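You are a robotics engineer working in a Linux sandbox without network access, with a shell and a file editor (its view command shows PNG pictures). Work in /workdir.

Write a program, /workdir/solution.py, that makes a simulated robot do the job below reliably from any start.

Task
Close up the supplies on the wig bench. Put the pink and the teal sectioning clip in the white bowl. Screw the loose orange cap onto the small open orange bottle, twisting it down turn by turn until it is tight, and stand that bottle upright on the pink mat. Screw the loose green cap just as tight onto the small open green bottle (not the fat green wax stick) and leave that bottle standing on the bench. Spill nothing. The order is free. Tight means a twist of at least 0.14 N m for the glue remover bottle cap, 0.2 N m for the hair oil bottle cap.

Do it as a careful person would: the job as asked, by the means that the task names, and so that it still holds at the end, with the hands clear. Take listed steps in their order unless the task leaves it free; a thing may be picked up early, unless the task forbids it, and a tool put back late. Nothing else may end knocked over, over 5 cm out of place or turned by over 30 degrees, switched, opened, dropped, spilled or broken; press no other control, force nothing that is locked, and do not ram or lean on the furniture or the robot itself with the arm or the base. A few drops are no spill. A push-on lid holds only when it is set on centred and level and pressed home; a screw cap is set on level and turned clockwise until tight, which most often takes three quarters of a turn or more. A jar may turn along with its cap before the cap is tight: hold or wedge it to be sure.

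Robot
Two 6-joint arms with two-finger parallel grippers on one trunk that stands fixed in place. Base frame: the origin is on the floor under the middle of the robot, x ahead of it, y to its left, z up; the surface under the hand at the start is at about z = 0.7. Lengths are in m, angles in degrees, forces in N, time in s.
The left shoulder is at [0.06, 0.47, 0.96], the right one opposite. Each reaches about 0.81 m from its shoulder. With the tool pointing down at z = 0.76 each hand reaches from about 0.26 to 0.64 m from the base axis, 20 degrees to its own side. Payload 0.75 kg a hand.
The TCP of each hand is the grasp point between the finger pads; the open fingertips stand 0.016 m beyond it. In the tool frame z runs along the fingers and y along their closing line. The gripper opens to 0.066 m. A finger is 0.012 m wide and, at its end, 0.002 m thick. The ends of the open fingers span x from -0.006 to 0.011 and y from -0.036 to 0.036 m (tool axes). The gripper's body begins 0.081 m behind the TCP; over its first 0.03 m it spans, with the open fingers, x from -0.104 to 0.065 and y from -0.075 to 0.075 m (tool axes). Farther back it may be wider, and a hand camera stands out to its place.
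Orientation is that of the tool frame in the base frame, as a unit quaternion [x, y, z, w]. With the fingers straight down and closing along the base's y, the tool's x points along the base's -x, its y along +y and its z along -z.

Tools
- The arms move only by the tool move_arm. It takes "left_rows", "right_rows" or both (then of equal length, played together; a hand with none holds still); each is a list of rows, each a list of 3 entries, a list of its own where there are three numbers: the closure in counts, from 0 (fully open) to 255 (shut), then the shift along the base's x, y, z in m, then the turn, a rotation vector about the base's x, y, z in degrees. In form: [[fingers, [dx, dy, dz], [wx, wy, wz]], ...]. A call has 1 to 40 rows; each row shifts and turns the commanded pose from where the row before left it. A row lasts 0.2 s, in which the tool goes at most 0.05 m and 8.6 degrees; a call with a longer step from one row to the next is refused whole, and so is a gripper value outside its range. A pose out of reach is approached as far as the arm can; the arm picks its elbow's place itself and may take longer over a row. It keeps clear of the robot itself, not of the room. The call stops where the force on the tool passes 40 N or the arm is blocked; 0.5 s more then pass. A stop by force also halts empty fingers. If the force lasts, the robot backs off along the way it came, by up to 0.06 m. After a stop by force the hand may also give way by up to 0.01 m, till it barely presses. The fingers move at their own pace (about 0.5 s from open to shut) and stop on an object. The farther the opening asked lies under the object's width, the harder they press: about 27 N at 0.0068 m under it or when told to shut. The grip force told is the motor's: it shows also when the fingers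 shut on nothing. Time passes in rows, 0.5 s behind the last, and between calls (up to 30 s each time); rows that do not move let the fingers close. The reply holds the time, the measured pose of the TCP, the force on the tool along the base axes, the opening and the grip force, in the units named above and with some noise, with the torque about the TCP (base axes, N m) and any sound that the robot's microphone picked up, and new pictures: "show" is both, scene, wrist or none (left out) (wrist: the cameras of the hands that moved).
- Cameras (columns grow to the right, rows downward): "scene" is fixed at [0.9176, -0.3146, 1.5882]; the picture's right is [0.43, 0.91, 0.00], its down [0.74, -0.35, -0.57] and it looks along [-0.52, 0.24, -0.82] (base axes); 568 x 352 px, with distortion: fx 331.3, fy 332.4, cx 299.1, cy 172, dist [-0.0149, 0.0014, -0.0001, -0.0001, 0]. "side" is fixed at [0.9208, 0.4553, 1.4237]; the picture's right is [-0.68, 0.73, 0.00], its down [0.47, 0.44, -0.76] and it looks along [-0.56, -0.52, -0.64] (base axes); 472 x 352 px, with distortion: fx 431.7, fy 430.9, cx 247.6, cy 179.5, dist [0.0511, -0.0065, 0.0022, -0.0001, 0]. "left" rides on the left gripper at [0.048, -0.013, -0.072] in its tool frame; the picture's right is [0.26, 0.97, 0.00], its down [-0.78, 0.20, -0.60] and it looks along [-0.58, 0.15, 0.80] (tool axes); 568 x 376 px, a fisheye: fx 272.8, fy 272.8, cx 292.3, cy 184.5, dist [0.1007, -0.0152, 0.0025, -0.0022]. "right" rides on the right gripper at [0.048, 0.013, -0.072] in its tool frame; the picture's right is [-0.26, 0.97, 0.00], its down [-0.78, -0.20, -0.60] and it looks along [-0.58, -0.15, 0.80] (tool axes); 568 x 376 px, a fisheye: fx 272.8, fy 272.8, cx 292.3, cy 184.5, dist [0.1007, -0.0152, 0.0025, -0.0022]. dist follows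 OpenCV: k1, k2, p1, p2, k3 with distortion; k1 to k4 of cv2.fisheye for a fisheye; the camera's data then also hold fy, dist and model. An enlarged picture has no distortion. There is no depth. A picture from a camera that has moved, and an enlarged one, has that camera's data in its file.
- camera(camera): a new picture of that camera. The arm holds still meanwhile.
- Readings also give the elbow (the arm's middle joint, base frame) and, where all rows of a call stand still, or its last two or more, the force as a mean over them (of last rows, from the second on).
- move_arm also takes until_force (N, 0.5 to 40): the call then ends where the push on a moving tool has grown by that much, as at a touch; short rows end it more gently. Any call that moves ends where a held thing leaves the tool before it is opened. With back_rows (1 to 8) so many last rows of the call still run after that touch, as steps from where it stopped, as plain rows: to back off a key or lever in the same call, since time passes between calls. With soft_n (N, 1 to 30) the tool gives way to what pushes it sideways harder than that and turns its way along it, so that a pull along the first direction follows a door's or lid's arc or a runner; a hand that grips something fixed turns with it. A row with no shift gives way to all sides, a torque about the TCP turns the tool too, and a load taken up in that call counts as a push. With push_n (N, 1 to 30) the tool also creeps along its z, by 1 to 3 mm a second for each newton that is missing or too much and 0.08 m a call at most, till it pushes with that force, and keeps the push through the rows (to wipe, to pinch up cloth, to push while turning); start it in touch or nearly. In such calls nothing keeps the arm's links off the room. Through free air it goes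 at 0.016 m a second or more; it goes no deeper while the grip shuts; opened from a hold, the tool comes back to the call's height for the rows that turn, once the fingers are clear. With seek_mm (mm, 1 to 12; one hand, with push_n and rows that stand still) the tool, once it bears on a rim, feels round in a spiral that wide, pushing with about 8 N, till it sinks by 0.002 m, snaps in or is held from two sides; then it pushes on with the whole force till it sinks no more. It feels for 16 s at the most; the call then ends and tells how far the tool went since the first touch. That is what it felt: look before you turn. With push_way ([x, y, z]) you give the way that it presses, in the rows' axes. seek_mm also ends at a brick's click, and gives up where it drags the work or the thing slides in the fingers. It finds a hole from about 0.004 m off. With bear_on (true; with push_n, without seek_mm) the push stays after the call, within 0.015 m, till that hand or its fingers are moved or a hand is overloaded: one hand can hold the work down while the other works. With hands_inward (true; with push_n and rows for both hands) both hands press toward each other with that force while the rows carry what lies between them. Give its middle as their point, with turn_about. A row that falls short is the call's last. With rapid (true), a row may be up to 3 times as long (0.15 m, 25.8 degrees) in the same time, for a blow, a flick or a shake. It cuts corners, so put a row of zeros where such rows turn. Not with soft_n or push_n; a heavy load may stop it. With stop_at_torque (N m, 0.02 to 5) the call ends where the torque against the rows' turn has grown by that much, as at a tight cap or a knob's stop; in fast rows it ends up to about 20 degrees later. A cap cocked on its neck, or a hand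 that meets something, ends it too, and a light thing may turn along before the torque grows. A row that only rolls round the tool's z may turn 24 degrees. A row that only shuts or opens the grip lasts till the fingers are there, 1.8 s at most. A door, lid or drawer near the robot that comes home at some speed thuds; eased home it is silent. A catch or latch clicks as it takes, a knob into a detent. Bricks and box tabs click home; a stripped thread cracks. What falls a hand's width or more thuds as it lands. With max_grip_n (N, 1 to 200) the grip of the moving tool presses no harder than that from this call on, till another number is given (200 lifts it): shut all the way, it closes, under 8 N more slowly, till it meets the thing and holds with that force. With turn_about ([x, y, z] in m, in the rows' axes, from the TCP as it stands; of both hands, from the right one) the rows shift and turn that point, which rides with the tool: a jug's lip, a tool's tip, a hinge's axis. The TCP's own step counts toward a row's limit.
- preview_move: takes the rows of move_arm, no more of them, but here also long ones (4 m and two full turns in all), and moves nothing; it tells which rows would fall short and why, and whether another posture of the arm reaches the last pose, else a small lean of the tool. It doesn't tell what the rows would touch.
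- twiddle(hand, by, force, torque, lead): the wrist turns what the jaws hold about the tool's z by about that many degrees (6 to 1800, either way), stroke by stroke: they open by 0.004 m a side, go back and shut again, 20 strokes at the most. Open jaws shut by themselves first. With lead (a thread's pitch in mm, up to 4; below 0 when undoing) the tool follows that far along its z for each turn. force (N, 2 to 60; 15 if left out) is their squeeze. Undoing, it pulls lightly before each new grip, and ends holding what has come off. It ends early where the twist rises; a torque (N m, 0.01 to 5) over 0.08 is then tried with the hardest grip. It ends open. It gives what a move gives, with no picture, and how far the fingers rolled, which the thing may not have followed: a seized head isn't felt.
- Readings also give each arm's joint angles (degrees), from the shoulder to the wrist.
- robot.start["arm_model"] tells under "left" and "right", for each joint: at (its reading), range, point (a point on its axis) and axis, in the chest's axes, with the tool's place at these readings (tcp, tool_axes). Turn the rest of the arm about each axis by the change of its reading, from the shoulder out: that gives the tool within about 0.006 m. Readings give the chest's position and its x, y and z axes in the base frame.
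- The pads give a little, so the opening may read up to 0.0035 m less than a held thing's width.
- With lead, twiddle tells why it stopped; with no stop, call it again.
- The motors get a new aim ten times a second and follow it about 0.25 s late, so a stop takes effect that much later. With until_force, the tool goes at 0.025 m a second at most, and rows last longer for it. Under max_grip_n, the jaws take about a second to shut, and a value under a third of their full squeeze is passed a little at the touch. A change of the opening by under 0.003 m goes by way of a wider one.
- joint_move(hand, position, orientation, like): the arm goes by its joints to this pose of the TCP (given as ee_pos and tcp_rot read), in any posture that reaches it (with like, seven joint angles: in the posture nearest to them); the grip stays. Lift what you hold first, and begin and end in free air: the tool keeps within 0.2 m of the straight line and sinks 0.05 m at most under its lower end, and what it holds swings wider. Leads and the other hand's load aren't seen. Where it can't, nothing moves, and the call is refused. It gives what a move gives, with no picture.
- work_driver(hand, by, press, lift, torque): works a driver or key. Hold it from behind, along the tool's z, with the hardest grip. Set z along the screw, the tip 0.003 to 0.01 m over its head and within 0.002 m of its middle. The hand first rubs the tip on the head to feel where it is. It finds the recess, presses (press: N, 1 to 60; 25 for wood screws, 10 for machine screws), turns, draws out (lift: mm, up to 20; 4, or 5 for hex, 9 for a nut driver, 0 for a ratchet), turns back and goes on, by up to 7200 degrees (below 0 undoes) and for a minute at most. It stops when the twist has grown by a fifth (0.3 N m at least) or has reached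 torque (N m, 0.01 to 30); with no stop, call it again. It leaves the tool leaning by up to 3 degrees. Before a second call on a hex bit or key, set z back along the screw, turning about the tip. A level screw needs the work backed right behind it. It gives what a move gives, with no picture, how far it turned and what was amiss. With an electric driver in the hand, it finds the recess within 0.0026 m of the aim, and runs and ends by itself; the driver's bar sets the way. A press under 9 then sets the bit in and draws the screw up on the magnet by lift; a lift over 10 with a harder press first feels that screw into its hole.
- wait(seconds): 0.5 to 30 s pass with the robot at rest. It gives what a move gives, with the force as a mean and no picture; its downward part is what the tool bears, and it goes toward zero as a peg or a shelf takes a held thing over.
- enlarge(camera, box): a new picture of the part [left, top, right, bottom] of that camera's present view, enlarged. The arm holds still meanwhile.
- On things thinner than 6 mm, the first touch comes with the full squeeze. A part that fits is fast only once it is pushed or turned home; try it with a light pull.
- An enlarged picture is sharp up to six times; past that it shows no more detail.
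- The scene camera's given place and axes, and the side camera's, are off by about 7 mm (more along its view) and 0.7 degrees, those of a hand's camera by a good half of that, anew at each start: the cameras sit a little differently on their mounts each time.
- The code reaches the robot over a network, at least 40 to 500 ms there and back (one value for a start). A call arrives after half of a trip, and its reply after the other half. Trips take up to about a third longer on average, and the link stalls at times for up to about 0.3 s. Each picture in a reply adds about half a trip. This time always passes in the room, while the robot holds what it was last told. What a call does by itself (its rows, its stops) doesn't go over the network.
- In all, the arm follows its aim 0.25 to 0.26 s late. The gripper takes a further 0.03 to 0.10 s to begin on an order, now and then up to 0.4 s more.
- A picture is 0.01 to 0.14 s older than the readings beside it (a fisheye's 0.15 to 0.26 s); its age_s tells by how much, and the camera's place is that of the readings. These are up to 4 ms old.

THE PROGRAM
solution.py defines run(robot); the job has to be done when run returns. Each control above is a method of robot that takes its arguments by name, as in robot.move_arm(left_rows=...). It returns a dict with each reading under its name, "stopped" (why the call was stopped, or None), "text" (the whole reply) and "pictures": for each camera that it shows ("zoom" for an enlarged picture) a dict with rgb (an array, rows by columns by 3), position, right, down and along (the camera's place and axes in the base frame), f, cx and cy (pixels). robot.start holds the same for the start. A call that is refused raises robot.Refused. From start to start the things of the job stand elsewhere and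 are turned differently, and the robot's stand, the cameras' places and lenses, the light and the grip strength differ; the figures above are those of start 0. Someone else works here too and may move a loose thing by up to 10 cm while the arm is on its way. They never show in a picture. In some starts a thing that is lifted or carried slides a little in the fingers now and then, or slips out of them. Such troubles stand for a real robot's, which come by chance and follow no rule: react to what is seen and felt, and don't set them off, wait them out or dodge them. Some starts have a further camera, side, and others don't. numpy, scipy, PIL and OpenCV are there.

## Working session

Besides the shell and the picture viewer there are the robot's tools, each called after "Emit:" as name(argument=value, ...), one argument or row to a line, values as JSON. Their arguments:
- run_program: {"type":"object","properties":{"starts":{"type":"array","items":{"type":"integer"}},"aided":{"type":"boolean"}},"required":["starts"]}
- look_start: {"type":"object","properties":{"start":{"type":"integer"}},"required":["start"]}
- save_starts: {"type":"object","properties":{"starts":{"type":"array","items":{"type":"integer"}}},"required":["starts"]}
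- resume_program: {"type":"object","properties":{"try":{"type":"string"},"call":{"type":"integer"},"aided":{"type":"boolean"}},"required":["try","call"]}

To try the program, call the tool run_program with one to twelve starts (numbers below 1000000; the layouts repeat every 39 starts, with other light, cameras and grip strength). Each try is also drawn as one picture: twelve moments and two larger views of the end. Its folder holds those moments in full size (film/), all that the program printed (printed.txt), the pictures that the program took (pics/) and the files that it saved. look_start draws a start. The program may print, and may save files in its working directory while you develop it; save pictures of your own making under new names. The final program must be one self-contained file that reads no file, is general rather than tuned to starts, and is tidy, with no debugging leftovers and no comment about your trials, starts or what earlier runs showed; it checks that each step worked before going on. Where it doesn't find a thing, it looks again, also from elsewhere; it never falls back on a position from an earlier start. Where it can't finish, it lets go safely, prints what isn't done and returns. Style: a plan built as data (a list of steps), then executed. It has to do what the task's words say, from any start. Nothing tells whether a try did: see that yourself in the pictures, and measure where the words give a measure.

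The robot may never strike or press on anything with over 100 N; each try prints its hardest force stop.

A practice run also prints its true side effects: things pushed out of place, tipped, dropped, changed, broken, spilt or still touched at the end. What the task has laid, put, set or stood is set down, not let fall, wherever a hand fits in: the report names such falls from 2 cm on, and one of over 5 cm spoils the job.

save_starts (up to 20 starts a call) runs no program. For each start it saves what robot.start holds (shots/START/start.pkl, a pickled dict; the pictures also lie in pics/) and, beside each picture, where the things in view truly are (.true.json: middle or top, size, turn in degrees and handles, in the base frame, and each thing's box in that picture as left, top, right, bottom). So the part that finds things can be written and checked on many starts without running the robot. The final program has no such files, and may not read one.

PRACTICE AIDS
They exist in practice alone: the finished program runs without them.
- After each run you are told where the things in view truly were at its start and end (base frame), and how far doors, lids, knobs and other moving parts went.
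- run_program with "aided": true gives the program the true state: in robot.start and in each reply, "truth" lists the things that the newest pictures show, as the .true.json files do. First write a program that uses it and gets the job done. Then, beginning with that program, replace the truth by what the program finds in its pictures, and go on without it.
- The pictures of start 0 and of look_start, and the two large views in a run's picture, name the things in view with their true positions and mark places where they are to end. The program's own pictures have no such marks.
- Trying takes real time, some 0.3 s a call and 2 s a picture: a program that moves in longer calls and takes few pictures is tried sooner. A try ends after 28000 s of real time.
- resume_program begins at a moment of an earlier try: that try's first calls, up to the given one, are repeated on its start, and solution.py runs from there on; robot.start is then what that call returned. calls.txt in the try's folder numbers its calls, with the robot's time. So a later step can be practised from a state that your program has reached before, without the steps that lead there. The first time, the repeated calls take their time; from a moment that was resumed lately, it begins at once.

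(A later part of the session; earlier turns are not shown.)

```bash
cd /workdir && cat src/50_eyes.py src/60_planner.py
```

```text
# ---------------------------------------------------------------- looking

LEAST_MATCH = 0.2
LEAST_SUPPORT = {"cap": 0.6, "bottle": 0.4, "bowl": 0.45, "clip": 0.65}


class Eyes:
    """Takes the pictures, and keeps the bench map and the poses of the things and the hands up to date."""

    def __init__(self, link, arms, things):
        self.link, self.arms, self.things = link, {arm.side: arm for arm in arms}, things
        self.bench, self.wood = Bench(), {}
        pictures = link.readings["pictures"]
        middle = over(np.mean([arm.pose().p for arm in arms], 0) + [0.15, 0, 0], 0)
        for arm in arms:
            view = View(pictures[arm.side])
            tool = search_outline(view, finger_outline, "dark", arm.pose(), lattice(*[span(0.009, 0.0015)] * 3))
            tool, _ = fit_outline(view, finger_outline, "dark", tool, np.array([3, 3, 3, 0, 0, 0]), 0.003)
            arm.mount = tool.inverse() @ view.pose
        self.latest = {camera: self.view_of(pictures[camera], camera) for camera in ("scene", *self.arms)}
        for camera, view in self.latest.items():
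            view.wood = self.wood[camera] = self.bench.wood_tone(view, middle)
        self.map_bench(self.latest["scene"], middle)

    def view_of(self, picture, camera):
        view = View(picture, camera)
        view.wood = self.wood.get(camera, view.wood)
        if camera in self.arms:
            view.pose = self.arms[camera].pose() @ self.arms[camera].mount
        for side, arm in self.arms.items():
            for part in arm.fingers() if side == camera else arm.body():
                view.hide(part, 0 if side == camera else 0.001)
        return view

    def enlarged(self, camera, centre, half):
        size = self.latest[camera].free.shape[::-1]
        centre = np.clip(centre, 0, size)
        box = np.clip([centre - half, centre + half], 0, size).astype(int).ravel().tolist()
        return self.view_of(self.link.call("enlarge", camera=camera, box=box)["pictures"]["zoom"], camera)

    def zoom(self, camera, point, radius):
        """An enlarged picture of what lies within that radius of the point."""
        lens = copy.copy(self.latest[camera])
        if camera in self.arms:
            lens.pose = self.arms[camera].pose() @ self.arms[camera].mount
        return self.enlarged(camera, lens.project(point), max(radius * lens.scale(point), 24))

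    def map_bench(self, scene, middle):
        size = np.array(scene.free.shape[::-1])
        half = 0.22 * scene.scale(middle) * size / size[0]
        for centre in scene.project(middle) + 2 * half * lattice((-1, 0, 1), (-1, 0, 1)):
            if np.all((centre > -half / 2) & (centre < size + half / 2)):
                self.bench.add(self.enlarged("scene", centre, half + 4))

    def known(self):
        return [thing for thing in self.things if thing.pose]

    def view(self, camera, mapping=False):
        """A new picture. That of a hand's camera also tells where the hand is."""
        view = self.latest[camera] = self.view_of(self.link.call("camera", camera=camera)["pictures"][camera], camera)
        if camera in self.arms:
            arm, bare = self.arms[camera], view.without(self.known())
            share, matched = self.bench.register(bare)
            tool = bare.pose @ arm.mount.inverse()
            if share > LEAST_MATCH:
                arm.found_at(tool)
                if mapping and arm.is_at(tool, 0.004):
                    self.bench.extend(matched)
                    self.bench.add(bare)
            view.pose = arm.pose() @ arm.mount
        return view

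    def close_look(self, camera, thing, pose):
        shape = thing.shape
        view = self.zoom(camera, pose.along(shape.height / 2).p, max(shape.radius, shape.height / 2) + 0.02)
        return view.without([arm.held for arm in self.arms.values() if arm.side == camera and arm.held not in (None, thing)])

    def confirm(self, thing, views, candidates):
        """Takes the thing to be the best of the candidates whose outline shows in a close look, if any does."""
        best = 0.0
        for score, pose in candidates:
            showing = [view for view in views if score > best and view.sees(pose(thing.shape.points)).mean() > 0.8]
            for view in sorted(showing, key=lambda view: -view.scale(pose.p))[:2]:
                look = self.close_look(view.camera, thing, pose)
                fitted, support = thing.fit(look, pose)
                if support > max(LEAST_SUPPORT[thing.shape.name], best / score):
                    best, thing.snags = score * support, thing.snags_in(look, fitted) if thing.shape is CLIP else ()
                    self.note(thing, fitted)
                    break
        return best > 0

    def find(self, thing, views):
        """Looks for the thing where it was, and then wherever the views show something like it."""
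        if thing.base:
            return thing.shape is CAP or any(self.shows_inside(view, thing) for view in views)
        others = [other for other in self.known() if other is not thing and other.shape is not BOWL and not other.base]
        views = [view.without(others) for view in views]
        spots = lattice(np.arange(0.15, 0.82, 0.003), np.arange(-0.75, 0.6, 0.003), [BENCH])
        if thing.pose:
            if self.confirm(thing, views, [(1, thing.pose)]):
                return True
            spots = spots[apart(spots, thing.pose.p) < 0.35]
        return self.confirm(thing, views, thing.candidates(views, spots))

    def note(self, thing, pose):
        """Notes where the thing stands; it keeps its height, and what is in or on it goes along."""
        pose = upright(over(pose.p, thing.pose.p[2] - BENCH if thing.pose else 0), bearing(pose.R[:, 0]))
        for other in self.known():
            if other.base is thing:
                other.pose = other.pose.shifted(pose.p - thing.pose.p)
        thing.pose = pose

    def survey(self, things):
        """Looks for the things with every camera. Returns those that did not show."""
        views = [self.view(camera, mapping=True) for camera in self.latest]
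        missing = [thing for thing in things if not self.find(thing, views)]
        for view in views:
            self.bench.learn(view, self.known())
        return missing

    def shows_inside(self, view, clip):
        """Whether the view shows the clip's colour inside its bowl."""
        disc = lattice(span(0.045, 0.003), span(0.045, 0.003), [0.04])
        pixels = view.project(clip.base.pose(disc[norm(disc[:, :2]) < 0.045]))
        return pick(view.mask(clip.colour) * view.free, pixels).mean() > 0.06

    def measure(self, arm, thing):
        """The pose in which the hand's camera shows the thing."""
        pose, support = thing.fit(self.close_look(arm.side, thing, thing.pose), thing.pose)
        if support < LEAST_SUPPORT[thing.shape.name]:
            raise Trouble(f"{thing} does not show where it was")
        self.note(thing, pose)
        return pose

    def locate(self, view, thing, pose, radius, leeway):
        """The thing's pose in a view from close by, where its size tells its distance; or None."""
        steps = span(radius, 0.002)
        pose = search_outline(view, thing.shape.outline, thing.colour, pose, lattice(steps, steps, steps))
        for _ in range(2):
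            pose, support = thing.refine(view, pose, np.array(leeway))
        return pose if support > LEAST_SUPPORT[thing.shape.name] else None

    def measure_load(self, arm):
        """Measures how the carried thing sits in the fingers."""
        thing = arm.held
        seen = self.locate(self.close_look(arm.side, thing, thing.pose), thing, thing.pose, 0.012, (3, 3, 3, 4, 4, 0))
        if seen:
            thing.pose, arm.load = seen, arm.pose().inverse() @ seen

    def cap_over(self, holder, cap):
        """The cap's pose in the frame of the bottle that this hand steadies, as that hand's camera shows them."""
        bottle = holder.held
        view = self.zoom(holder.side, bottle.pose.along(0.085).p, 0.04)
        below = self.locate(view, bottle, bottle.pose, 0.002, (2, 2, 2, 1, 1, 0)) or bottle.pose
        view.hide(below(np.r_[ring(BOTTLE_RADIUS, [LABEL_TOP]), ring(COLLAR_RADIUS, [NECK_FOOT])]))
        seen = self.locate(view, cap, cap.pose, 0.01, (4, 4, 4, 2, 2, 0))
        if not seen:
            raise Trouble(f"{cap} does not show over its bottle")
        return below.inverse() @ seen


# ---------------------------------------------------------------- choosing holds, places and ways

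def hold(contact, pad, lean, yaw=0.0, cant=0.0):
    """The tool pose, in a thing's frame, that puts this point of the pads on that point of the thing."""
    axes = about_z(yaw) @ turn([cant, 0, 0]) @ tool_axes(0, lean)
    return Pose(contact - axes @ pad, axes)


PAD_END, PAD_MIDDLE = np.array([0.003, 0, 0.01]), np.array([0.003, 0, 0.004])
HOLDS = {
    "bottle": [(abs(lean - 15) / 100, hold(0.048 * UP, PAD_MIDDLE, lean)) for lean in (0, 15, 30, 45)],
    "cap": [(lean / 150, hold(0.009 * UP, PAD_END, lean)) for lean in (0, 12, 24, 35, 45)],
    "clip": [(15 * abs(place + 0.012) + abs(lean) / 100 + abs(cant) / 6,
              hold([place, 0, 0.0085 + abs(cant) / 4000], PAD_END, lean, yaw, cant))
             for place, lean, yaw, cant in lattice((-0.028, -0.012, 0.002, 0.014), span(30, 15), (0, 180), span(12, 12))]}
SIDE_HOLD = hold(0.058 * UP, [0, 0, 0.008], 80)
TWIST_HOLD = hold(0.009 * UP, [0.001, 0, 0.009], 0)
HALF_STROKE = 48


class Room:
    """What a hand must keep clear of, and what lies low enough that it merely should."""

    def __init__(self, bench, bodies):
        self.tall = cKDTree(np.concatenate([bench.tall_points(), *(body.reshape(-1, 3) for body in bodies)]))
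        self.low = cKDTree(bench.low_points())

    def crowding(self, balls, poses, least=0.002):
        """A cost for how close the balls come to anything in these poses."""
        centres = np.array([pose(balls[:, :3]) for pose in poses])
        tall, low = ((tree.query(centres, distance_upper_bound=0.1)[0] - balls[:, 3]).min(0) for tree in (self.tall, self.low))
        if tall.min() < least:
            return np.inf
        return 2 * np.sum(np.maximum(1 - tall / 0.025, 0) ** 2) + 0.5 * np.sum(np.clip(1 - low / 0.008, 0, 2))


@dataclass
class Station:
    """Where a bottle stands while one hand steadies it, along the pose's x, and the other turns its cap."""
    cost: float
    pose: Pose = None
    holder: Arm = None
    twister: Arm = None

    def points(self):
        tool, hand = self.pose @ SIDE_HOLD, surfaces(hand_balls(BOTTLE.opening)).reshape(-1, 3)
        return np.r_[self.pose(BOTTLE.points), tool(hand), way_out(tool)[0](hand)]


class Planner:
    """Goals for a thing are lists of (cost, its pose); a round thing may be turned in any of them."""

    def __init__(self, arms, eyes):
        self.arms, self.eyes, self.bench = arms, eyes, eyes.bench

    def room(self, *ignored, station=None):
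        bodies = [thing.points() for thing in self.eyes.known() if thing not in ignored]
        bodies += [arm.body() for arm in self.arms if arm.held and arm not in ignored]
        return Room(self.bench, bodies + ([station.points()] if station else []))

    def effort(self, arm, tool, opening, room, spare=0.006):
        """The cost of bringing the open hand to this pose and away again."""
        near, high = way_out(tool)
        if not (arm.reaches(tool, spare) and arm.reaches(high, spare) and arm.reaches(near)):
            return np.inf
        return arm.strain(tool) + room.crowding(hand_balls(opening), [tool, tool.along(-0.018), near, *between(near, high, 4)])

    def easiest(self, arm, thing, grasp, goals, room):
        """The goal that is easiest for this arm with this hold: (cost, pose)."""
        best = np.inf, None
        for cost, goal in sorted(goals, key=first):
            if cost < best[0] and apart(goal.p, arm.shoulder) < 0.75:
                yaws = arm.azimuth(goal.p) + span(90, 15)
                for pose in [goal] if thing.shape is CLIP else [upright(goal.p, yaw) for yaw in yaws]:
                    best = min(best, (cost + self.effort(arm, pose @ grasp, thing.shape.opening, room), pose), key=first)
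        return best

    def takings(self, arm, thing, room):
        """The ways for the arm to take the thing, as (cost, its pose, hold), the easiest first."""
        ways = []
        for cost, grasp in HOLDS[thing.shape.name]:
            cost, pose = self.easiest(arm, thing, grasp, [(cost, thing.pose)], room)
            ways.append((cost + (self.freeing(arm, thing, grasp, room)[0] if pose else 0), pose, grasp))
        return sorted(ways, key=first)

    def fetching(self, arm, thing, room):
        return self.takings(arm, thing, room)[0][0]

    def freeing(self, arm, thing, grasp, room):
        """How to draw the thing out from under a cord, or as far as there is room: (cost, shift)."""
        if not len(thing.snags):
            return 0.0, np.zeros(3)
        place = grasp(PAD_END)[0]
        way = np.sign(place - np.mean(thing.snags))
        length = np.max(way * thing.snags) + thing.shape.radius + 0.012
        cost = 15 * length + 6 * max(1 - np.abs(thing.snags - place).min() / 0.018, 0)
        balls = np.r_[hand_balls(thing.shape.width), placed(thing.shape.balls, grasp.inverse())]
        for share in (1, 0.75, 0.5, 0):
            shift = way * length * share * thing.pose.R[:, 0]
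            poses = traced([thing.pose @ grasp, (thing.pose @ grasp).shifted(shift)])
            if not share or arm.reaches(poses[-1], 0.006) and room.crowding(balls, poses) < np.inf:
                return cost + 4 * (1 - share), shift

    def transfer(self, thing, goals, arms, ignored=(), station=None):
        """The best (arm, pose of the thing, hold) to take it with and put it at a goal, or None."""
        least, best = np.inf, None
        for arm in arms:
            there = self.room(thing, *ignored, station=station)
            for cost, pose, grasp in self.takings(arm, thing, self.room(thing, station=station)):
                if cost < least:
                    cost += self.easiest(arm, thing, grasp, goals, there)[0]
                    least, best = min((least, best), (cost, (arm, pose, grasp)), key=first)
        return best

    def route(self, arm, end):
        """Poses for the hand to pass on its way to that one; it keeps low if it can."""
        start, balls = arm.pose(), hand_balls(arm.read("width"))
        if arm.held:
            balls = np.r_[balls, placed(arm.held.shape.balls, arm.load)]
        ends = [Pose(pose.p, about_z(-arm.azimuth(pose.p)) @ pose.R) for pose in (start, end)]
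        bends = [(0.0, between(*ends, 2)[0])] + list(itertools.product((-0.14, -0.09, -0.05, 0.05, 0.09, 0.14), between(*ends, 4)[:3]))
        room, least, best = self.room(arm, arm.held), np.inf, None
        for rise, (aside, bend) in itertools.product((0.015, 0.03, 0.06, 0.09, 0.125), bends):
            cost = 25 * rise + 4 * abs(aside)
            if cost < least:
                point = bend.p + aside * heading(bearing(end.p - start.p) + 90)
                poses = [start, Pose(point, about_z(arm.azimuth(point)) @ bend.R), end]
                level = min(start.p[2] + rise, max(end.p[2] + rise - 0.015, BENCH + 0.2))
                poses = [pose.shifted(max(level - pose.p[2], 0) * UP) for pose in poses] + [end]
                way = traced([start, *poses])[1:]
                cost += room.crowding(balls, way[1:], least=-0.005)
                if cost < least and all(arm.reaches(pose) for pose in way):
                    least, best = cost, poses
        if not best:
            raise Trouble(f"the {arm.side} hand finds no free way")
        return best

    def spots(self, thing, clearance, station=None):
        """Goals on the bare bench with that much room round the thing, cheaper the nearer they are."""
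        points = self.bench.ground[::3, ::3][self.bench.bare()[::3, ::3] > thing.shape.radius + 0.012]
        gaps = self.room(thing, *self.arms, station=station).tall.query(points + 0.02 * UP)[0]
        yaws = bearing(thing.pose.R[:, 0]) + (span(135, 45) if thing.shape is CLIP else np.zeros(1))
        return [(8 * apart(point, thing.pose.p), upright(point, yaw))
                for point in points[gaps > thing.shape.radius + clearance] for yaw in yaws]

    def shared_spots(self, thing):
        """A few goals on the bare bench where either hand can take the thing."""
        room, goals = self.room(thing), []
        spots = [(max(apart(pose.p, arm.shoulder) for arm in self.arms), pose) for _, pose in self.spots(thing, 0.035)]
        for _, pose in sorted(spots, key=first)[:30]:
            goals.append((sum(self.fetching(arm, replace(thing, pose=pose, snags=()), room) for arm in self.arms), pose))
        return goals

    def mat_spots(self, thing):
        depth = self.bench.mat()[::2, ::2]
        room = self.room(thing)
        goals = [upright(point + MAT_HEIGHT * UP) for point in self.bench.ground[::2, ::2][depth > 0.03]]
        return [(30 * (depth.max() - inside) + room.crowding(thing.shape.balls + [0, 0, 0.02, 0.01], [goal]), goal)
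                for inside, goal in zip(depth[depth > 0.03], goals)]

    def bowl_spots(self, bowl):
        """A clip is too long to lie flat in the bowl: its tip goes on the floor and its handle on the rim."""
        leaning = [Pose(np.array([-0.015, aside, 0.036]), about_y(29)) for aside in (-0.016, -0.011, 0.011, 0.016)]
        goals = [(60 * abs(pose.p[1]), upright(bowl.pose.p, yaw) @ pose) for yaw in range(0, 360, 15) for pose in leaning]
        for other in self.eyes.known():
            if other.base is bowl:
                lying = cKDTree(other.points())
                goals = [(cost, goal) for cost, goal in goals if lying.query(goal(CLIP.balls[:, :3]))[0].min() > 0.01]
        return goals

    def station(self, bottle, cap, *ignored):
        """The best station for the bottle, were the ignored things gone."""
        room, best = self.room(bottle, *ignored, *([cap] if cap.base else [])), Station(np.inf)
        points = self.bench.ground[::2, ::2][self.bench.bare()[::2, ::2] > BOTTLE_RADIUS + 0.008]
        spots = sorted([(0.0, bottle.pose.p)] + [(1 + 2 * apart(point, bottle.pose.p), point) for point in points], key=first)
        for holder, twister in itertools.permutations(self.arms):
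            fetching = 0.0 if cap.base else min(self.fetching(twister, cap, self.room(cap, bottle, *ignored)), 5)
            for cost, point in spots:
                cost += fetching + (0.0 if cap.base else 40 * max(0.12 - apart(point, cap.pose.p), 0))
                if cost < best.cost and apart(point, twister.shoulder) < 0.6 and apart(point, holder.shoulder) < 0.73:
                    cost += room.crowding(BOTTLE.balls[1:], [upright(point)])
                    for pose in [upright(point, holder.azimuth(point) + yaw) for yaw in span(50, 10)]:
                        total = cost + self.effort(holder, pose @ SIDE_HOLD, BOTTLE.opening, room)
                        if total < best.cost:
                            total += self.effort(twister, pose.along(SEATED) @ TWIST_HOLD, CAP.opening, room)
                        if total < best.cost:
                            best = Station(total, pose, holder, twister)
        return best
```

```bash
cd /workdir && cat src/70_worker.py src/80_plan.py
```

```text
# ---------------------------------------------------------------- handling

# Where the hands look from, one after the other: the angle toward the other arm, the distance and the lean.
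LOOKOUTS = [(20, 0.33, -10), (50, 0.36, -10), (35, 0.48, 0), (55, 0.3, -25), (0, 0.42, 0)]
TWIST_STEP, TWIST_MARGIN = 6, 0.06


class Worker:
    """What the robot can do with the things. Each skill checks its result and raises Trouble if it failed."""

    def __init__(self, robot, things):
        link = Link(robot)
        self.arms, self.things = [Arm(link, "left"), Arm(link, "right")], things
        self.eyes = Eyes(link, self.arms, things)
        self.planner = Planner(self.arms, self.eyes)
        self.twists = {}
        self.unseen = self.eyes.survey(things)

    def look_round(self):
        """Clears the hands away and finds every thing anew, from as many lookouts as that takes."""
        self.unseen = self.things
        for lookout in LOOKOUTS:
            for arm in sorted(self.arms, key=lambda arm: -arm.mirror * arm.azimuth(arm.pose().p))[::-1]:
                arm.grip(FULL_OPENING)
                arm.swing(arm.lookout(*lookout))
                arm.rest()
            self.unseen = self.eyes.survey(self.unseen)
            if not self.unseen:
                break

    def travel(self, arm, goal):
        """Takes the empty hand to a pose high over the bench, with the other hand out of its way."""
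        other, = (other for other in self.arms if other is not arm)
        if other.held:
            self.follow(arm, goal, 0.15)
        else:
            if not other.is_at(other.lookout(*LOOKOUTS[0]), 0.03):
                other.swing(other.lookout(*LOOKOUTS[0]))
            arm.swing(goal)
        arm.rest()

    def follow(self, arm, goal, speed):
        for pose in self.planner.route(arm, goal):
            if not arm.is_at(pose, 0.004):
                arm.glide(pose, speed)
            if arm.held and not arm.grips(arm.held):
                raise Trouble(f"{arm.held} has left the fingers")

    def reach(self, arm, thing, grasp):
        """Puts the open fingers round the thing, measuring it at each stage. Returns its pose as last seen."""
        arm.grip(FULL_OPENING)
        self.travel(arm, way_out(thing.pose @ grasp)[1])
        if sideways(grasp):
            arm.settle(way_out(thing.pose @ grasp)[0].shifted(0.035 * UP), 0.004)
        else:
            self.eyes.bench.learn(self.eyes.view(arm.side), self.eyes.known())
        self.eyes.measure(arm, thing)
        arm.grip(thing.shape.opening)
        arm.settle(way_out(thing.pose @ grasp)[0], 0.003)
        return self.centre(arm, thing, grasp, self.eyes.measure(arm, thing))

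    def centre(self, arm, thing, grasp, seen):
        for _ in range(3):
            arm.settle(seen @ grasp, speed=0.03)
            seen = self.eyes.measure(arm, thing)
            if arm.is_at(seen @ grasp, 0.0025):
                break
        return seen

    def clasp(self, arm, thing):
        arm.grip(0.0)
        if not arm.grips(thing):
            raise Trouble(f"the fingers did not close on {thing}")

    def take(self, arm, thing, grasp):
        load = self.reach(arm, thing, grasp)
        load = arm.pose().inverse() @ load
        _, shift = self.planner.freeing(arm, thing, grasp, self.planner.room(thing))
        self.clasp(arm, thing)
        arm.held, arm.load, thing.snags = thing, load.shifted([0, -load(grasp.along(0.008).p)[1], 0]), ()
        if shift.any():
            arm.glide(arm.pose().shifted(shift + 0.005 * UP), 0.03)

    def carry(self, arm, goals, height, ignored=()):
        """Carries the held thing to that height over the easiest goal, and returns the goal."""
        room = self.planner.room(arm, arm.held, *ignored)
        _, goal = self.planner.easiest(arm, arm.held, arm.load.inverse(), goals, room)
        if not goal:
            raise Trouble(f"there is no room to put {arm.held} down")
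        self.follow(arm, goal.shifted(height * UP) @ arm.load.inverse(), 0.07)
        arm.rest()
        if arm.held.shape is not CLIP:
            self.eyes.measure_load(arm)
        return goal

    def lower(self, arm, goal, height=0.008, tolerance=0.002):
        """Lowers the held thing from that height till it bears on what is under the goal."""
        tool = goal @ arm.load.inverse()
        arm.settle(tool.shifted(height * UP), tolerance, 0.04)
        for _ in range(2):
            arm.glide(tool.shifted(-0.003 * UP), 0.02, free=False)

    def release(self, arm, opening):
        arm.rest()
        arm.held = None
        arm.grip(opening)

    def withdraw(self, arm):
        if arm.pose().p[2] < BENCH + TRAVEL_HEIGHT - 0.02:
            for pose, speed in zip(way_out(arm.pose()), (0.05, 0.12)):
                arm.glide(pose, speed)
            arm.rest()

    def put(self, arm, goals, bowl=None):
        """Sets the held thing down at one of the goals, which may lie in a bowl, and draws the hand back."""
        thing = arm.held
        goal = self.carry(arm, goals, 0.07 if bowl else 0.015, self.contents(bowl))
        if bowl:
            before = bowl.pose.p
            self.eyes.measure(arm, bowl)
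            goal = goal.shifted(bowl.pose.p - before)
        self.lower(arm, goal)
        self.release(arm, thing.shape.opening)
        thing.pose, thing.base = goal, bowl
        self.withdraw(arm)

    def contents(self, bowl):
        return [thing for thing in self.things if bowl and thing.base is bowl]

    def bring(self, thing, goals, bowl=None):
        """Takes the thing to one of the goals; by way of a spot between the arms if neither can do it alone."""
        choice = self.planner.transfer(thing, goals, self.arms, self.contents(bowl))
        if not choice:
            middle = self.planner.shared_spots(thing)
            self.convey(thing, self.planner.transfer(thing, middle, self.arms), middle)
            choice = self.planner.transfer(thing, goals, self.arms, self.contents(bowl))
        self.convey(thing, choice, goals, bowl)

    def convey(self, thing, choice, goals, bowl=None):
        if not choice:
            raise Trouble(f"neither hand can take {thing} to its place")
        arm, thing.pose, grasp = choice
        self.take(arm, thing, grasp)
        self.put(arm, goals, bowl)
        arm.grip(FULL_OPENING)
        if not bowl:
            self.eyes.measure(arm, thing)
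        elif not self.eyes.shows_inside(self.eyes.view(arm.side), thing):
            thing.drop()
            raise Trouble(f"{thing} does not show in {bowl}")

    def put_in(self, clip, bowl):
        self.bring(clip, self.planner.bowl_spots(bowl), bowl)

    def is_in(self, clip, bowl):
        return clip.base is bowl

    def stand_on_mat(self, bottle):
        self.bring(bottle, self.planner.mat_spots(bottle))

    def is_on_mat(self, bottle):
        bench = self.eyes.bench
        return pick(bench.mat(), bench.cells(bottle.pose.p)) > 0

    def screw_on(self, cap, bottle, torque):
        station = self.prepare(cap, bottle)
        holder, twister = station.holder, station.twister
        standing = bottle.pose = Pose(bottle.pose.p, station.pose.R)
        self.take(holder, bottle, SIDE_HOLD)
        if not cap.base:
            self.seat(twister, holder, cap)
        self.tighten(twister, holder, cap, torque)
        twister.swing(twister.lookout(*LOOKOUTS[0]))
        self.let_stand(holder, standing)

    def is_tight(self, cap, bottle, torque):
        return cap.base is bottle and self.twists.get(cap, 0) >= torque

    def prepare(self, cap, bottle):
        """Stands the bottle where both hands can work on it, with room for them and its cap in reach."""
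        station = self.planner.station(bottle, cap)
        for other in self.eyes.known():
            if other.shape.name == "bottle" and other is not bottle and not self.is_on_mat(other):
                roomier = self.planner.station(bottle, cap, other)
                if roomier.cost + 1.5 < station.cost:
                    station = roomier
                    self.bring(other, self.planner.spots(other, 0.07, station))
        if not station.pose:
            raise Trouble(f"there is no place where both hands reach {bottle}")
        if not cap.base and self.planner.fetching(station.twister, cap, self.planner.room(cap, bottle, station=station)) > 5:
            spots = self.planner.spots(cap, 0.07, station)
            self.bring(cap, [(cost, pose) for cost, pose in spots if apart(pose.p, station.twister.shoulder) < 0.58])
        if apart(station.pose.p, bottle.pose.p) > 0.002:
            self.bring(bottle, [(0.0, station.pose)])
        return station

    def seat(self, twister, holder, cap):
        """Sets the cap level on the neck of the steadied bottle."""
        bottle = holder.held
        neck = [(0.0, bottle.pose.along(BOTTLE_HEIGHT))]
        choice = self.planner.transfer(cap, neck, [twister], [bottle])
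        if not choice:
            raise Trouble(f"the {twister.side} hand cannot bring {cap} to its bottle")
        _, cap.pose, grasp = choice
        self.take(twister, cap, grasp)
        goal = self.carry(twister, neck, 0.022, [bottle])
        for _ in range(4):
            for _ in range(2):
                twister.settle(goal.along(0.018) @ twister.load.inverse())
                cap.pose = Pose(bottle.pose(self.eyes.cap_over(holder, cap).p), cap.pose.R)
                twister.load = twister.pose().inverse() @ cap.pose
            self.lower(twister, goal.along(SEATED - BOTTLE_HEIGHT), BOTTLE_HEIGHT - SEATED + 0.005, 0.001)
            if (holder.pose() @ holder.load).inverse()(cap.pose.p)[2] < SEATED + 0.004 and twister.grips(cap):
                self.release(twister, CAP.opening)
                cap.base, bottle.shape = bottle, CLOSED_BOTTLE
                return self.withdraw(twister)
        raise Trouble(f"{cap} does not sink onto the neck")

    def tighten(self, twister, holder, cap, torque):
        """Turns the cap clockwise, stroke by stroke, till the twist is well over that torque."""
        cap.pose = upright(holder.held.pose.along(SEATED).p, bearing(holder.pose().R[:, 2]))
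        rolls = [roll for roll in span(HALF_STROKE, TWIST_STEP) if twister.reaches(cap.pose @ TWIST_HOLD.rolled(1.1 * roll))]
        if len(rolls) < 6:
            raise Trouble(f"the {twister.side} hand cannot turn {cap} there")
        grasp = TWIST_HOLD.rolled(rolls[0])
        seen = self.reach(twister, cap, grasp)
        friction, twist = np.mean([twister.twist(3) for _ in range(9)][1:]), 0.0
        for _ in range(int(720 / (rolls[-1] - rolls[0]))):
            seen = self.centre(twister, cap, grasp, seen)
            self.clasp(twister, cap)
            twister.send([twister.aim.shifted(-0.012 * UP)])
            readings = []
            while len(readings) < len(rolls) - 1 and twist < torque + TWIST_MARGIN:
                readings.append(twister.twist(TWIST_STEP) - friction)
                twist = max(twist, np.sum(readings[-3:]) / 3)
            self.release(twister, CAP.opening)
            if twist >= torque + TWIST_MARGIN or np.mean(readings) >= torque:
                break
        self.withdraw(twister)
        seen = self.eyes.cap_over(holder, cap)
        if twist < torque or seen.p[2] > SEATED or tilt_of(seen.R[:, 2]) > 6:
            raise Trouble(f"{cap} is not down tight (twist {twist:.2f} N m, rim {1000 * seen.p[2]:.0f} mm high)")
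        self.twists[cap] = twist

    def let_stand(self, holder, standing):
        """The hand that steadies a bottle makes sure that it stands on the bench, and leaves it."""
        bottle = holder.held
        standing = Pose(over(bottle.pose.p, standing.p[2] - BENCH), standing.R)
        holder.glide(standing.shifted(-0.002 * UP) @ holder.load.inverse(), 0.02, free=False)
        holder.held, bottle.pose = None, standing
        holder.grip(FULL_OPENING)
        self.withdraw(holder)

    def let_go(self, arm):
        """Sets down whatever the hand still holds, and draws it back."""
        thing = arm.held
        if thing and not arm.grips(thing):
            arm.held = None
            thing.drop()
        elif thing and sideways(arm.pose()):
            self.let_stand(arm, upright(over(thing.pose.p, 0), bearing(thing.pose.R[:, 0])))
        elif thing:
            self.put(arm, self.planner.spots(thing, 0.02))
        arm.grip(max(arm.opening, min(arm.read("width") + 0.02, FULL_OPENING)))
        self.withdraw(arm)

    def start_over(self):
        """Lets go with both hands, the steadying one last, and looks at everything again."""
        for _ in range(3):
            try:
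                for arm in sorted(self.arms, key=lambda arm: sideways(arm.pose())):
                    self.let_go(arm)
                return self.look_round()
            except Trouble as trouble:
                print(f"While letting go: {trouble}.")


# ---------------------------------------------------------------- the plan

@dataclass
class Step:
    text: str
    action: Callable
    check: Callable
    arguments: tuple
    tries: int = 6

    def unseen(self, worker):
        return [thing for thing in worker.unseen if thing in self.arguments]

    def is_done(self, worker):
        return not self.unseen(worker) and self.check(worker, *self.arguments)

    def attempt(self, worker):
        self.tries -= 1
        if self.unseen(worker):
            self.tries -= 2
            raise Trouble(f"{self.unseen(worker)[0]} is not to be seen")
        self.action(worker, *self.arguments)


def make_plan():
    """The things of the job, in the order in which they are looked for, and its steps."""
    bowl, teal, pink = Thing("white", BOWL), Thing("teal", CLIP), Thing("pink", CLIP)
    orange, green = Thing("orange", BOTTLE), Thing("green", BOTTLE)
    orange_cap, green_cap = Thing("orange", CAP), Thing("green", CAP)
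    return [bowl, orange, green, orange_cap, green_cap, teal, pink], [
        Step("put the pink clip in the bowl", Worker.put_in, Worker.is_in, (pink, bowl)),
        Step("put the teal clip in the bowl", Worker.put_in, Worker.is_in, (teal, bowl)),
        Step("screw the orange cap tight", Worker.screw_on, Worker.is_tight, (orange_cap, orange, 0.14)),
        Step("stand the orange bottle on the mat", Worker.stand_on_mat, Worker.is_on_mat, (orange,)),
        Step("screw the green cap tight", Worker.screw_on, Worker.is_tight, (green_cap, green, 0.2)),
    ]


def run(robot):
    things, plan = make_plan()
    worker = Worker(robot, things)

    def pending():
        return [step for step in plan if step.tries > 0 and not step.is_done(worker)]

    worker.start_over()
    while pending():
        try:
            while pending():
                step = pending()[0]
                step.attempt(worker)
        except Trouble as trouble:
            print(f"Trying to {step.text}: {trouble}.")
        worker.start_over()
    for step in plan:
        print(f"{'Done' if step.is_done(worker) else 'NOT DONE'}: {step.text}.")
    for cap, twist in worker.twists.items():
        print(f"Twist measured on {cap}: {twist:.2f} N m.")
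```

```bash
cd /workdir && cat dev/b.sh dev/build.py dev/wrap.py dev/spies.py dev/replay.py dev/dump.py dev/t.sh dev/ed.py
```

```text
#!/bin/bash
# dev build (with logging); "final" builds the plain program
cd /workdir; if [ "$1" = final ]; then cat src/*.py > solution.py; else cat src/*.py dev/wrap.py > solution.py; fi; python -m py_compile solution.py
import glob,sys
open('/workdir/dev/sol.py','w').write(''.join(open(f).read() for f in sorted(glob.glob('/workdir/src/*.py'))))


# ======== dev logging
import pickle as _pk, time as _time, traceback as _tb
np.set_printoptions(precision=3, suppress=True, linewidth=200)
LOG=[]; T={}; OBJ={}; _F=[None]; _D=[0]
TN={'white bowl':'tint bowl','pink clip':'pink clip jaw','teal clip':'teal clip jaw','orange bottle':'glue remover bottle','green bottle':'hair oil bottle','orange cap':'glue remover bottle cap','green cap':'hair oil bottle cap'}
def out(*a): print('%d'%(len(LOG)-1),' '*_D[0],*a,file=_F[0],flush=True)
def fmt(x):
    if isinstance(x,Pose):
        z=x.R[:,2]
        if z[2]>.5: return '(%.4f %.4f %.4f y%.0f t%.0f)'%(*x.p,bearing(x.R[:,0]),tilt_of(z))
        return '(%.4f %.4f %.4f y%.0f l%.0f)'%(*x.p,wrap(bearing(x.R[:,1])-90),-np.degrees(np.arcsin(x.R[2,0])))
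    if isinstance(x,Arm): return x.side
    if isinstance(x,Thing): return str(x)[4:]
    if isinstance(x,(float,np.floating)): return '%.3g'%x
    if isinstance(x,(list,tuple)): return '['+' '.join(map(fmt,x))+']' if len(x)<6 else '[%d]'%len(x)
    if isinstance(x,np.ndarray): return str(x) if x.size<7 else '<%d>'%len(x)
    if x is None or isinstance(x,(str,int,bool,np.bool_)): return str(x)
    return '_'
def note(d):
    for t in d.get('truth') or []:
        n=t['name']; o=T.get(n); T[n]=t
def tr(th):
    t=T.get(TN[str(th)[4:]]); return 'true %s y%s t%s'%(t['centre'],t.get('yaw'),t.get('tilt')) if t else ''
_call=Link.call
def _lc(s,name,**k):
    d=_call(s,name,**k); LOG.append((name,k,d)); note(d)
    e=' | '.join(l[:200] for l in d['text'].split('\n') if not l.startswith(('left_','right_','chest','truth','clock','stops so far')) and 'allow a turn' not in l)
    if name not in('camera','enlarge') and (e or d['stopped']): out('!!',name,d['stopped'],e)
    return d
Link.call=_lc
def spy(cls,name,nest=False,tail=None):
    f=getattr(cls,name,None)
    if f is None: return
    def g(s,*a,**k):
        OBJ[cls.__name__]=s; t0=_time.process_time()
        if nest: out('>',name,*map(fmt,a)); _D[0]+=1
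        try: r=f(s,*a,**k)
        except Trouble as e:
            if not hasattr(e,'told'): e.told=1; out('XX',name,*map(fmt,a),e)
            raise
        finally: _D[0]-=nest
        dt=_time.process_time()-t0
        if not nest: out(name,*[fmt(x) for x in a if fmt(x)!='_'],'->',fmt(r),tail(s,*a) if tail else '','%.0fs'%dt if dt>2 else '')
        return r
    setattr(cls,name,g)
_reg=Bench.register
def _rg(s,v): r=_reg(s,v); OBJ['share']=r[0]; return r
Bench.register=_rg
spy(Eyes,'view',tail=lambda s,c,*a: '%.2f %s %s'%(OBJ['share'],OBJ.pop('innov',''),'') if c!='scene' else '')
_fa=Arm.found_at
def _f_(s,p): a=s.pose().change_to(p); _fa(s,p); OBJ['innov']='%s > %s'%(a.round(1),s.pose().change_to(p).round(1))
Arm.found_at=_f_
spy(Thing,'fit',tail=lambda s,v,*a: '%s %s '%(v.camera,fmt(s))+tr(s)); spy(Thing,'snags_in'); spy(Thing,'candidates')
spy(Arm,'settle',tail=lambda s,g,*a: '%s e%s %.1f'%(s.side,((s.pose().p-g.p)*1e3).round(1),norm(turn_of(s.pose().R@g.R.T))))
spy(Arm,'grip',tail=lambda s,*a: '%s w%s f%s'%(s.side,s.read('width'),s.read('gripper_force')))
exec(open('/workdir/dev/spies.py').read())
VIEWS={}
_vo=Eyes.view_of
def _v(s,p,c): v=_vo(s,p,c); VIEWS[len(LOG)-1]=v if OBJ.get('keep') else None; return v
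Eyes.view_of=_v
_run=run
def run(robot,path='trace.txt'):
    LOG.clear(); T.clear(); VIEWS.clear(); LOG.append(('start',{},robot.start)); note(robot.start); _F[0]=open(path,'w'); _D[0]=0
    try: _run(robot)
    except Exception:
        out(_tb.format_exc()); raise
    finally:
        if path=='trace.txt': _pk.dump(LOG,open('log.pkl','wb'))
for n in 'look_round take put bring screw_on seat tighten let_stand start_over carry'.split(): spy(Worker,n,True)
spy(Planner,'transfer'); spy(Planner,'route',tail=lambda *a:'')
_st=Planner.station
def _s(s,*a):
    t0=_time.process_time(); r=_st(s,*a); out('station',*map(fmt,a),'%.2f'%r.cost,fmt(r.pose),'holder',fmt(r.holder),'%.0fs'%(_time.process_time()-t0)); return r
Planner.station=_s
_rf=Thing.refine
def _r(s,*a): r=_rf(s,*a); OBJ['sup']=r[1]; OBJ['lastfit']=(a[0],copy.copy(s),a[1],r); return r
Thing.refine=_r
spy(Eyes,'locate',tail=lambda s,v,t,*a:'%.2f '%OBJ['sup']+tr(t)); spy(Eyes,'cap_over',tail=lambda s,h,c:tr(h.held)); spy(Eyes,'shows_inside',tail=lambda s,v,t:tr(t))
spy(Worker,'lower',tail=lambda s,a,g,*k:'at '+fmt(a.held.pose)+' F%s '%a.read('ft_force')+tr(a.held))
_tw=Arm.twist; TW=[]
def _t(s,a): r=_tw(s,a); TW.append(r); return r
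Arm.twist=_t
_rl=Worker.release
def _re(s,a,o):
    if TW: out('twists',(np.array(TW)*100).round().astype(int).tolist(),'w',a.read('width'),[(T[n]['yaw'],T[n]['tilt']) for n in TN.values() if 'bottle' in n and n in T]); TW.clear()
    _rl(s,a,o)
Worker.release=_re
import sys,glob,pickle,types,os
os.environ['OMP_NUM_THREADS']='1'
src=''.join(open(f).read() for f in sorted(glob.glob('/workdir/src/*.py')))+open('/workdir/dev/wrap.py').read()
if 'SRC' in os.environ: src=open(os.environ['SRC']).read()
solw=sys.modules['solw']=types.ModuleType('solw'); open('/tmp/solw%d.py'%os.getpid(),'w').write(src); exec(compile(src,'/tmp/solw%d.py'%os.getpid(),'exec'),solw.__dict__)
from solw import *
class End(BaseException): pass
def logof(run): return pickle.load(open(glob.glob(f'/workdir/runs/{run}/log.pkl')[-1],'rb'))
class Fake:
    class Refused(Exception): pass
    def __init__(s,log,upto): s.log=log; s.i=0; s.start=log[0][2]; s.upto=upto
    def __getattr__(s,name):
        def f(**k):
            s.i+=1
            if s.i>=len(s.log) or s.i>s.upto: raise End
            n,kk,d=s.log[s.i]
            if n!=name or kk.get('camera')!=k.get('camera'): print('diverged at',s.i,n,name); raise End
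            return d
        return f
KEEP=[1]
def replay(run,upto=10**9,keep=1):
    OBJ['keep']=keep
    try: solw.run(Fake(logof(run),upto),'/tmp/trace.txt')
    except End: pass
    return OBJ
def sheet(ims,n=3,name='a',size=None):
    if size: ims=[cv2.resize(i,None,fx=size/max(i.shape[:2]),fy=size/max(i.shape[:2]),interpolation=cv2.INTER_AREA) for i in ims]
    H=max(i.shape[0] for i in ims);W=max(i.shape[1] for i in ims)
    ims=[np.pad(i,((0,H-i.shape[0]),(0,W-i.shape[1]),(0,0))) for i in ims]
    while len(ims)%n: ims.append(ims[0]*0)
    cv2.imwrite(f'/workdir/view/{name}.png',np.vstack([np.hstack(ims[i:i+n]) for i in range(0,len(ims),n)])[:,:,::-1])
def label(im,t): im=im.copy(); cv2.putText(im,str(t),(5,22),0,.7,(255,255,0),2); return im
def draw(v,outline,colour,pose,im=None,col=(0,0,255)):
    im=v.rgb.copy() if im is None else im
    for pts,*_ in outline(colour,pose.inverse()(v.pose.p)):
        for u in v.project(pose(pts)): cv2.circle(im,tuple(np.round(u).astype(int)),1,col,-1)
    return im
def mapim(e):
    b=e.bench; im=np.zeros(b.heights.shape+(3,),np.uint8); im[b.top>0]=70; im[b.bare()>.026]=(0,120,0); im[b.covered()]=(200,200,0); im[b.mat()>0]=(255,100,200)
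    for p in b.tall_points():
        c=np.round(b.cells(p)).astype(int); im[c[1],c[0]]=(min(255,80+(p[2]-.7)*1400),0,0)
    im=cv2.resize(im,None,fx=2,fy=2,interpolation=0)
    for t in e.known(): cv2.polylines(im,[cv2.convexHull((b.cells(t.points())*2+1).astype(np.int32))],True,{'white':(255,255,255),'orange':(255,150,0),'green':(0,255,0),'teal':(0,255,255),'pink':(255,0,255)}[t.colour])
    return im[:,20:480]
FITS={}
_fit=Thing.fit
def _f(s,v,p,*a,**k): r=_fit(s,v,p,*a,**k); FITS[(len(LOG)-1)*KEEP[0]]=(v,copy.copy(s),p,r); return r
Thing.fit=_f
_lo=Eyes.locate
def _l(s,*a): r=_lo(s,*a); FITS[(len(LOG)-1)*KEEP[0]]=OBJ['lastfit']; return r
Eyes.locate=_l
def fitim(i):
    if i not in FITS:
        v=VIEWS[i]; im=v.rgb.copy()
    else: v,t,p,(P,s)=FITS[i]; im=draw(v,t.shape.outline,t.colour,P)
    im[cv2.Canny((v.free*255).astype(np.uint8),50,100)>0]=(255,0,0)
    return label(im,'%d %.2f'%(i,s) if i in FITS else i)
if __name__=='__main__':
    I=list(map(int,sys.argv[2:])); O=replay(sys.argv[1],max(map(abs,I)))
    sheet([fitim(i) if i>0 else mapim(O['Eyes']) for i in I],3,size=460)
# replays a run with ITS OWN solution.py and stores all fits (view, thing, start pose, result) in /tmp/fits_RUN.pkl
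import sys,os,pickle,importlib.util
os.environ['OMP_NUM_THREADS']='1'
RUN=sys.argv[1]; os.environ["SRC"]=f'/workdir/runs/{RUN}/solution.py'
sys.path.insert(0,'/workdir/dev')
from replay import *
ALL=[]
_r0=Thing.refine
def _r1(s,v,p,l):
    r=_r0(s,v,p,l); w=copy.copy(v); w.tones=None; w.free=w.free>0
    ALL.append((len(LOG)-1,w,s.colour,s.shape.name,s.shape.outline.__name__,p,r,dict(T),{k:(a.pose(),a.read('width')) for k,a in OBJ['Eyes'].arms.items()} if 'Eyes' in OBJ else None)); return r
Thing.refine=_r1; Thing.fit=_fit if False else Thing.fit
import replay as R; R.KEEP[0]=0
sys.stdout=open('/dev/null','w')
replay(RUN,int(sys.argv[2]) if len(sys.argv)>2 else 10**9,0)
pickle.dump(ALL,open(f'/workdir/cache/fits_{RUN}.pkl','wb'))
#!/bin/bash
# t.sh RUN from to [maxlines]
awk -v a=${2:-0} -v b=${3:-99999} '$1>=a && $1<=b && !s[$0]++' /workdir/runs/$1/trace.txt | grep -vE "grip 0.0|  route" | cut -c1-190 | head -${4:-70}
import glob
def sub(old,new,count=1):
    fs=[f for f in sorted(glob.glob('/workdir/src/*.py'))+['/workdir/dev/wrap.py','/workdir/dev/spies.py'] if old in open(f).read()]
    assert len(fs)==1,(fs,old[:80])
    s=open(fs[0]).read(); assert count==0 or s.count(old)==count,(s.count(old),old[:80])
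    open(fs[0],'w').write(s.replace(old,new))
def block(start,end,new):
    fs=[f for f in sorted(glob.glob('/workdir/src/*.py')) if start in open(f).read()]
    assert len(fs)==1,(fs,start)
    s=open(fs[0]).read(); assert s.count(start)==1,start
    a=s.index(start); b=s.index(end,a+1) if end else len(s)
    open(fs[0],'w').write(s[:a]+new+s[b:])
```

```bash
cd /workdir && cat dev/ev2.py; cat dev/ev1.py | head -50; cat dev/rd.py; cat dev/pics.py; cat dev/pl1.py; cat dev/x.sh; ls exp
```

```text
import sys; sys.path.insert(0,'/workdir/dev')
from ev1 import *
SH={'cap':CAP,'bottle':BOTTLE,'bowl':BOWL,'clip':CLIP}
def allfits(runs):
    rows=[]
    for RUN in runs:
        for i,g in groups(RUN).items():
            if len({f[3] for f in g})>1 or (len(g)==2 and g[0][3]!='clip'): continue
            k,w,c,n,o,p,(P,s),Tr,_=max(g,key=lambda f:f[6][1]); t=Tr.get(TN[c+' '+n])
            if not t or apart(np.array(t['centre']),P.p)>.035: continue
            v=thaw(w); z=p.p[2]; side=v.pose.p[2]<.8 and n=='bottle'
            q=upright(np.r_[P.p[:2]+np.random.default_rng(i).normal(size=2)*.003,z],bearing(P.R[:,0]))
            Q,s2=fit_outline(v,getattr(solw,o),c,q,np.array([8,8,.5,0,0,6] if n=='clip' else [8,8,2 if side else 1,.5,.5,0]),SH[n].tolerance)
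            rows.append((RUN,i,c[0]+n+('S' if side else '')+('N' if z>.75 else '')+('far' if norm(v.pose.p-P.p)>.2 else ''),s,s2,(Q.along(SH[n].height/2).p-t['centre'])[:2]*1e3,(Q.p[2]-z)*1e3))
    return rows
for sat in ((2,.3,.5),(10,.3,.5)):
    SAT[:]=sat; E=capover(); print(sat,E[:,1:6].mean(0),E[:,1:6].std(0))
    rows=allfits(('018_start0','018_start1','018_start12'))
    for k in sorted({r[2] for r in rows}):
        R=[r for r in rows if r[2]==k]; z=np.array([r[6] for r in R])
        print(k,len(R),'old %.2f/%.2f new %.2f/%.2f'%(min(r[3] for r in R),np.mean([r[3] for r in R]),min(r[4] for r in R),np.mean([r[4] for r in R])),'z %.1f+-%.1f'%(z.mean(),z.std()),[(r[0][9:],r[1]) for r in R if r[4]<.7][:6])
import sys; sys.path.insert(0,'/workdir/dev')
from fits import *
def groups(run):
    G={}
    for f in fits(run): G.setdefault(f[0],[]).append(f)
    return G
def capover(show=()):
    E=[];ims=[]
    for RUN in ('018_start0','018_start1','018_start12'):
        for i,g in groups(RUN).items():
            if {f[3] for f in g}!={'cap','bottle'} or g[0][4]!='bottle_outline': continue
            v=thaw(g[0][1]); v.free[2:-2,2:-2]=1; Tr=g[0][7]
            b=g[1][6][0]; tc,tb=(np.array(Tr[n]['centre']) for n in('glue remover bottle cap','glue remover bottle')); d=tc-tb+[0,0,.0465-.008]
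            B,s1=fit_outline(v,bottle_outline,'orange',upright(b.p),np.array([1.5,1.5,1.5,.7,.7,0]),.0007)
            c=upright(B.p+d+np.random.default_rng(i).normal(size=3)*[.002,.002,.0015])
            v.hide(B(ring(NECK_RADIUS,(NECK_FOOT,BOTTLE_HEIGHT))),.0005)
            C,s2=fit_outline(v,cap_outline,'orange',c,np.array([4,4,2,2,2,0]),.0007)
            h=heading(bearing(B.p-v.pose.p)); e=(C.p-B.along(.0465).p+.0465*UP-d)*1e3
            E.append([i,e@h,np.cross(h,e)[2],e[2],s1,s2,tilt_of(B.R[:,2]),tilt_of(C.R[:,2]),Tr['glue remover bottle cap']['tilt']])
            if i in show: ims.append(label(draw(v,cap_outline,'orange',C,draw(v,bottle_outline,'orange',B)),i))
    if ims: sheet(ims,3,size=500)
    return np.array(E)
if __name__=='__main__':
    E=capover((222,273,200)); print(E.round(2))
    for sat in ((1.5,.15,.5),(1,.15,.5),(10,.15,.5),(1.5,.4,.5)):
        SAT[:]=sat; E=capover(); print(sat,E[:,1:6].mean(0),E[:,1:6].std(0))
import sys,pickle,glob,numpy as np
np.set_printoptions(precision=4,suppress=True,linewidth=200)
L=pickle.load(open(glob.glob(f'/workdir/runs/{sys.argv[1]}*/log.pkl')[-1],'rb'))
side=sys.argv[2]
for r in sys.argv[3:]:
    a,_,b=r.partition('-')
    for i in range(int(a),int(b or a)+1):
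        n,k,d=L[i]
        if side+'_ee_pos' not in d or n in('camera','enlarge'): continue
        rows=k.get(side+'_rows')
        s='' if not rows else '%dr %s %s'%(len(rows),(np.sum([r[1] for r in rows],0)*1e3).round(1),np.sum([r[2] for r in rows],0).round(1))
        print(i,n[:5],d['clock'],s,'p',d[side+'_ee_pos'],'F',d[side+'_ft_force'],'M',d[side+'_moment'],'q',d[side+'_joint angles'],'w',d[side+'_width'],'STOP' if d['stopped'] else '')
from dbg import *
log=pickle.load(open(f'/workdir/runs/{sys.argv[1]}/log.pkl','rb'))
if len(sys.argv)==2: print([(i,n[0]+k['camera'][0]) for i,(n,k,d) in enumerate(log) if n in('camera','enlarge')]); sys.exit()
ims=[]
for i in map(int,sys.argv[2:]):
    im=list(log[i][2]['pictures'].values())[0]['rgb'].copy(); cv2.putText(im,str(i),(5,25),0,.8,(255,255,0),2); ims.append(im)
sheet(ims,3,size=460)
import sys; sys.path.insert(0,'/workdir/dev')
from replay import *
O=replay(sys.argv[1],int(sys.argv[2])); W=O['Worker']
for a in W.arms: a.link.robot=None
pickle.dump(W,open('/tmp/W.pkl','wb'))
sheet([mapim(O['Eyes'])],1,size=1100)
#!/bin/bash
cd /workdir; cat src/10_base.py src/20_view.py src/30_bench.py src/40_arm.py dev/xrig.py exp/$1.py > solution.py; python -m py_compile solution.py
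e1.py
e2.py
e3.py
e4.py
e5.py
e6.py
e7.py
e8.py
```

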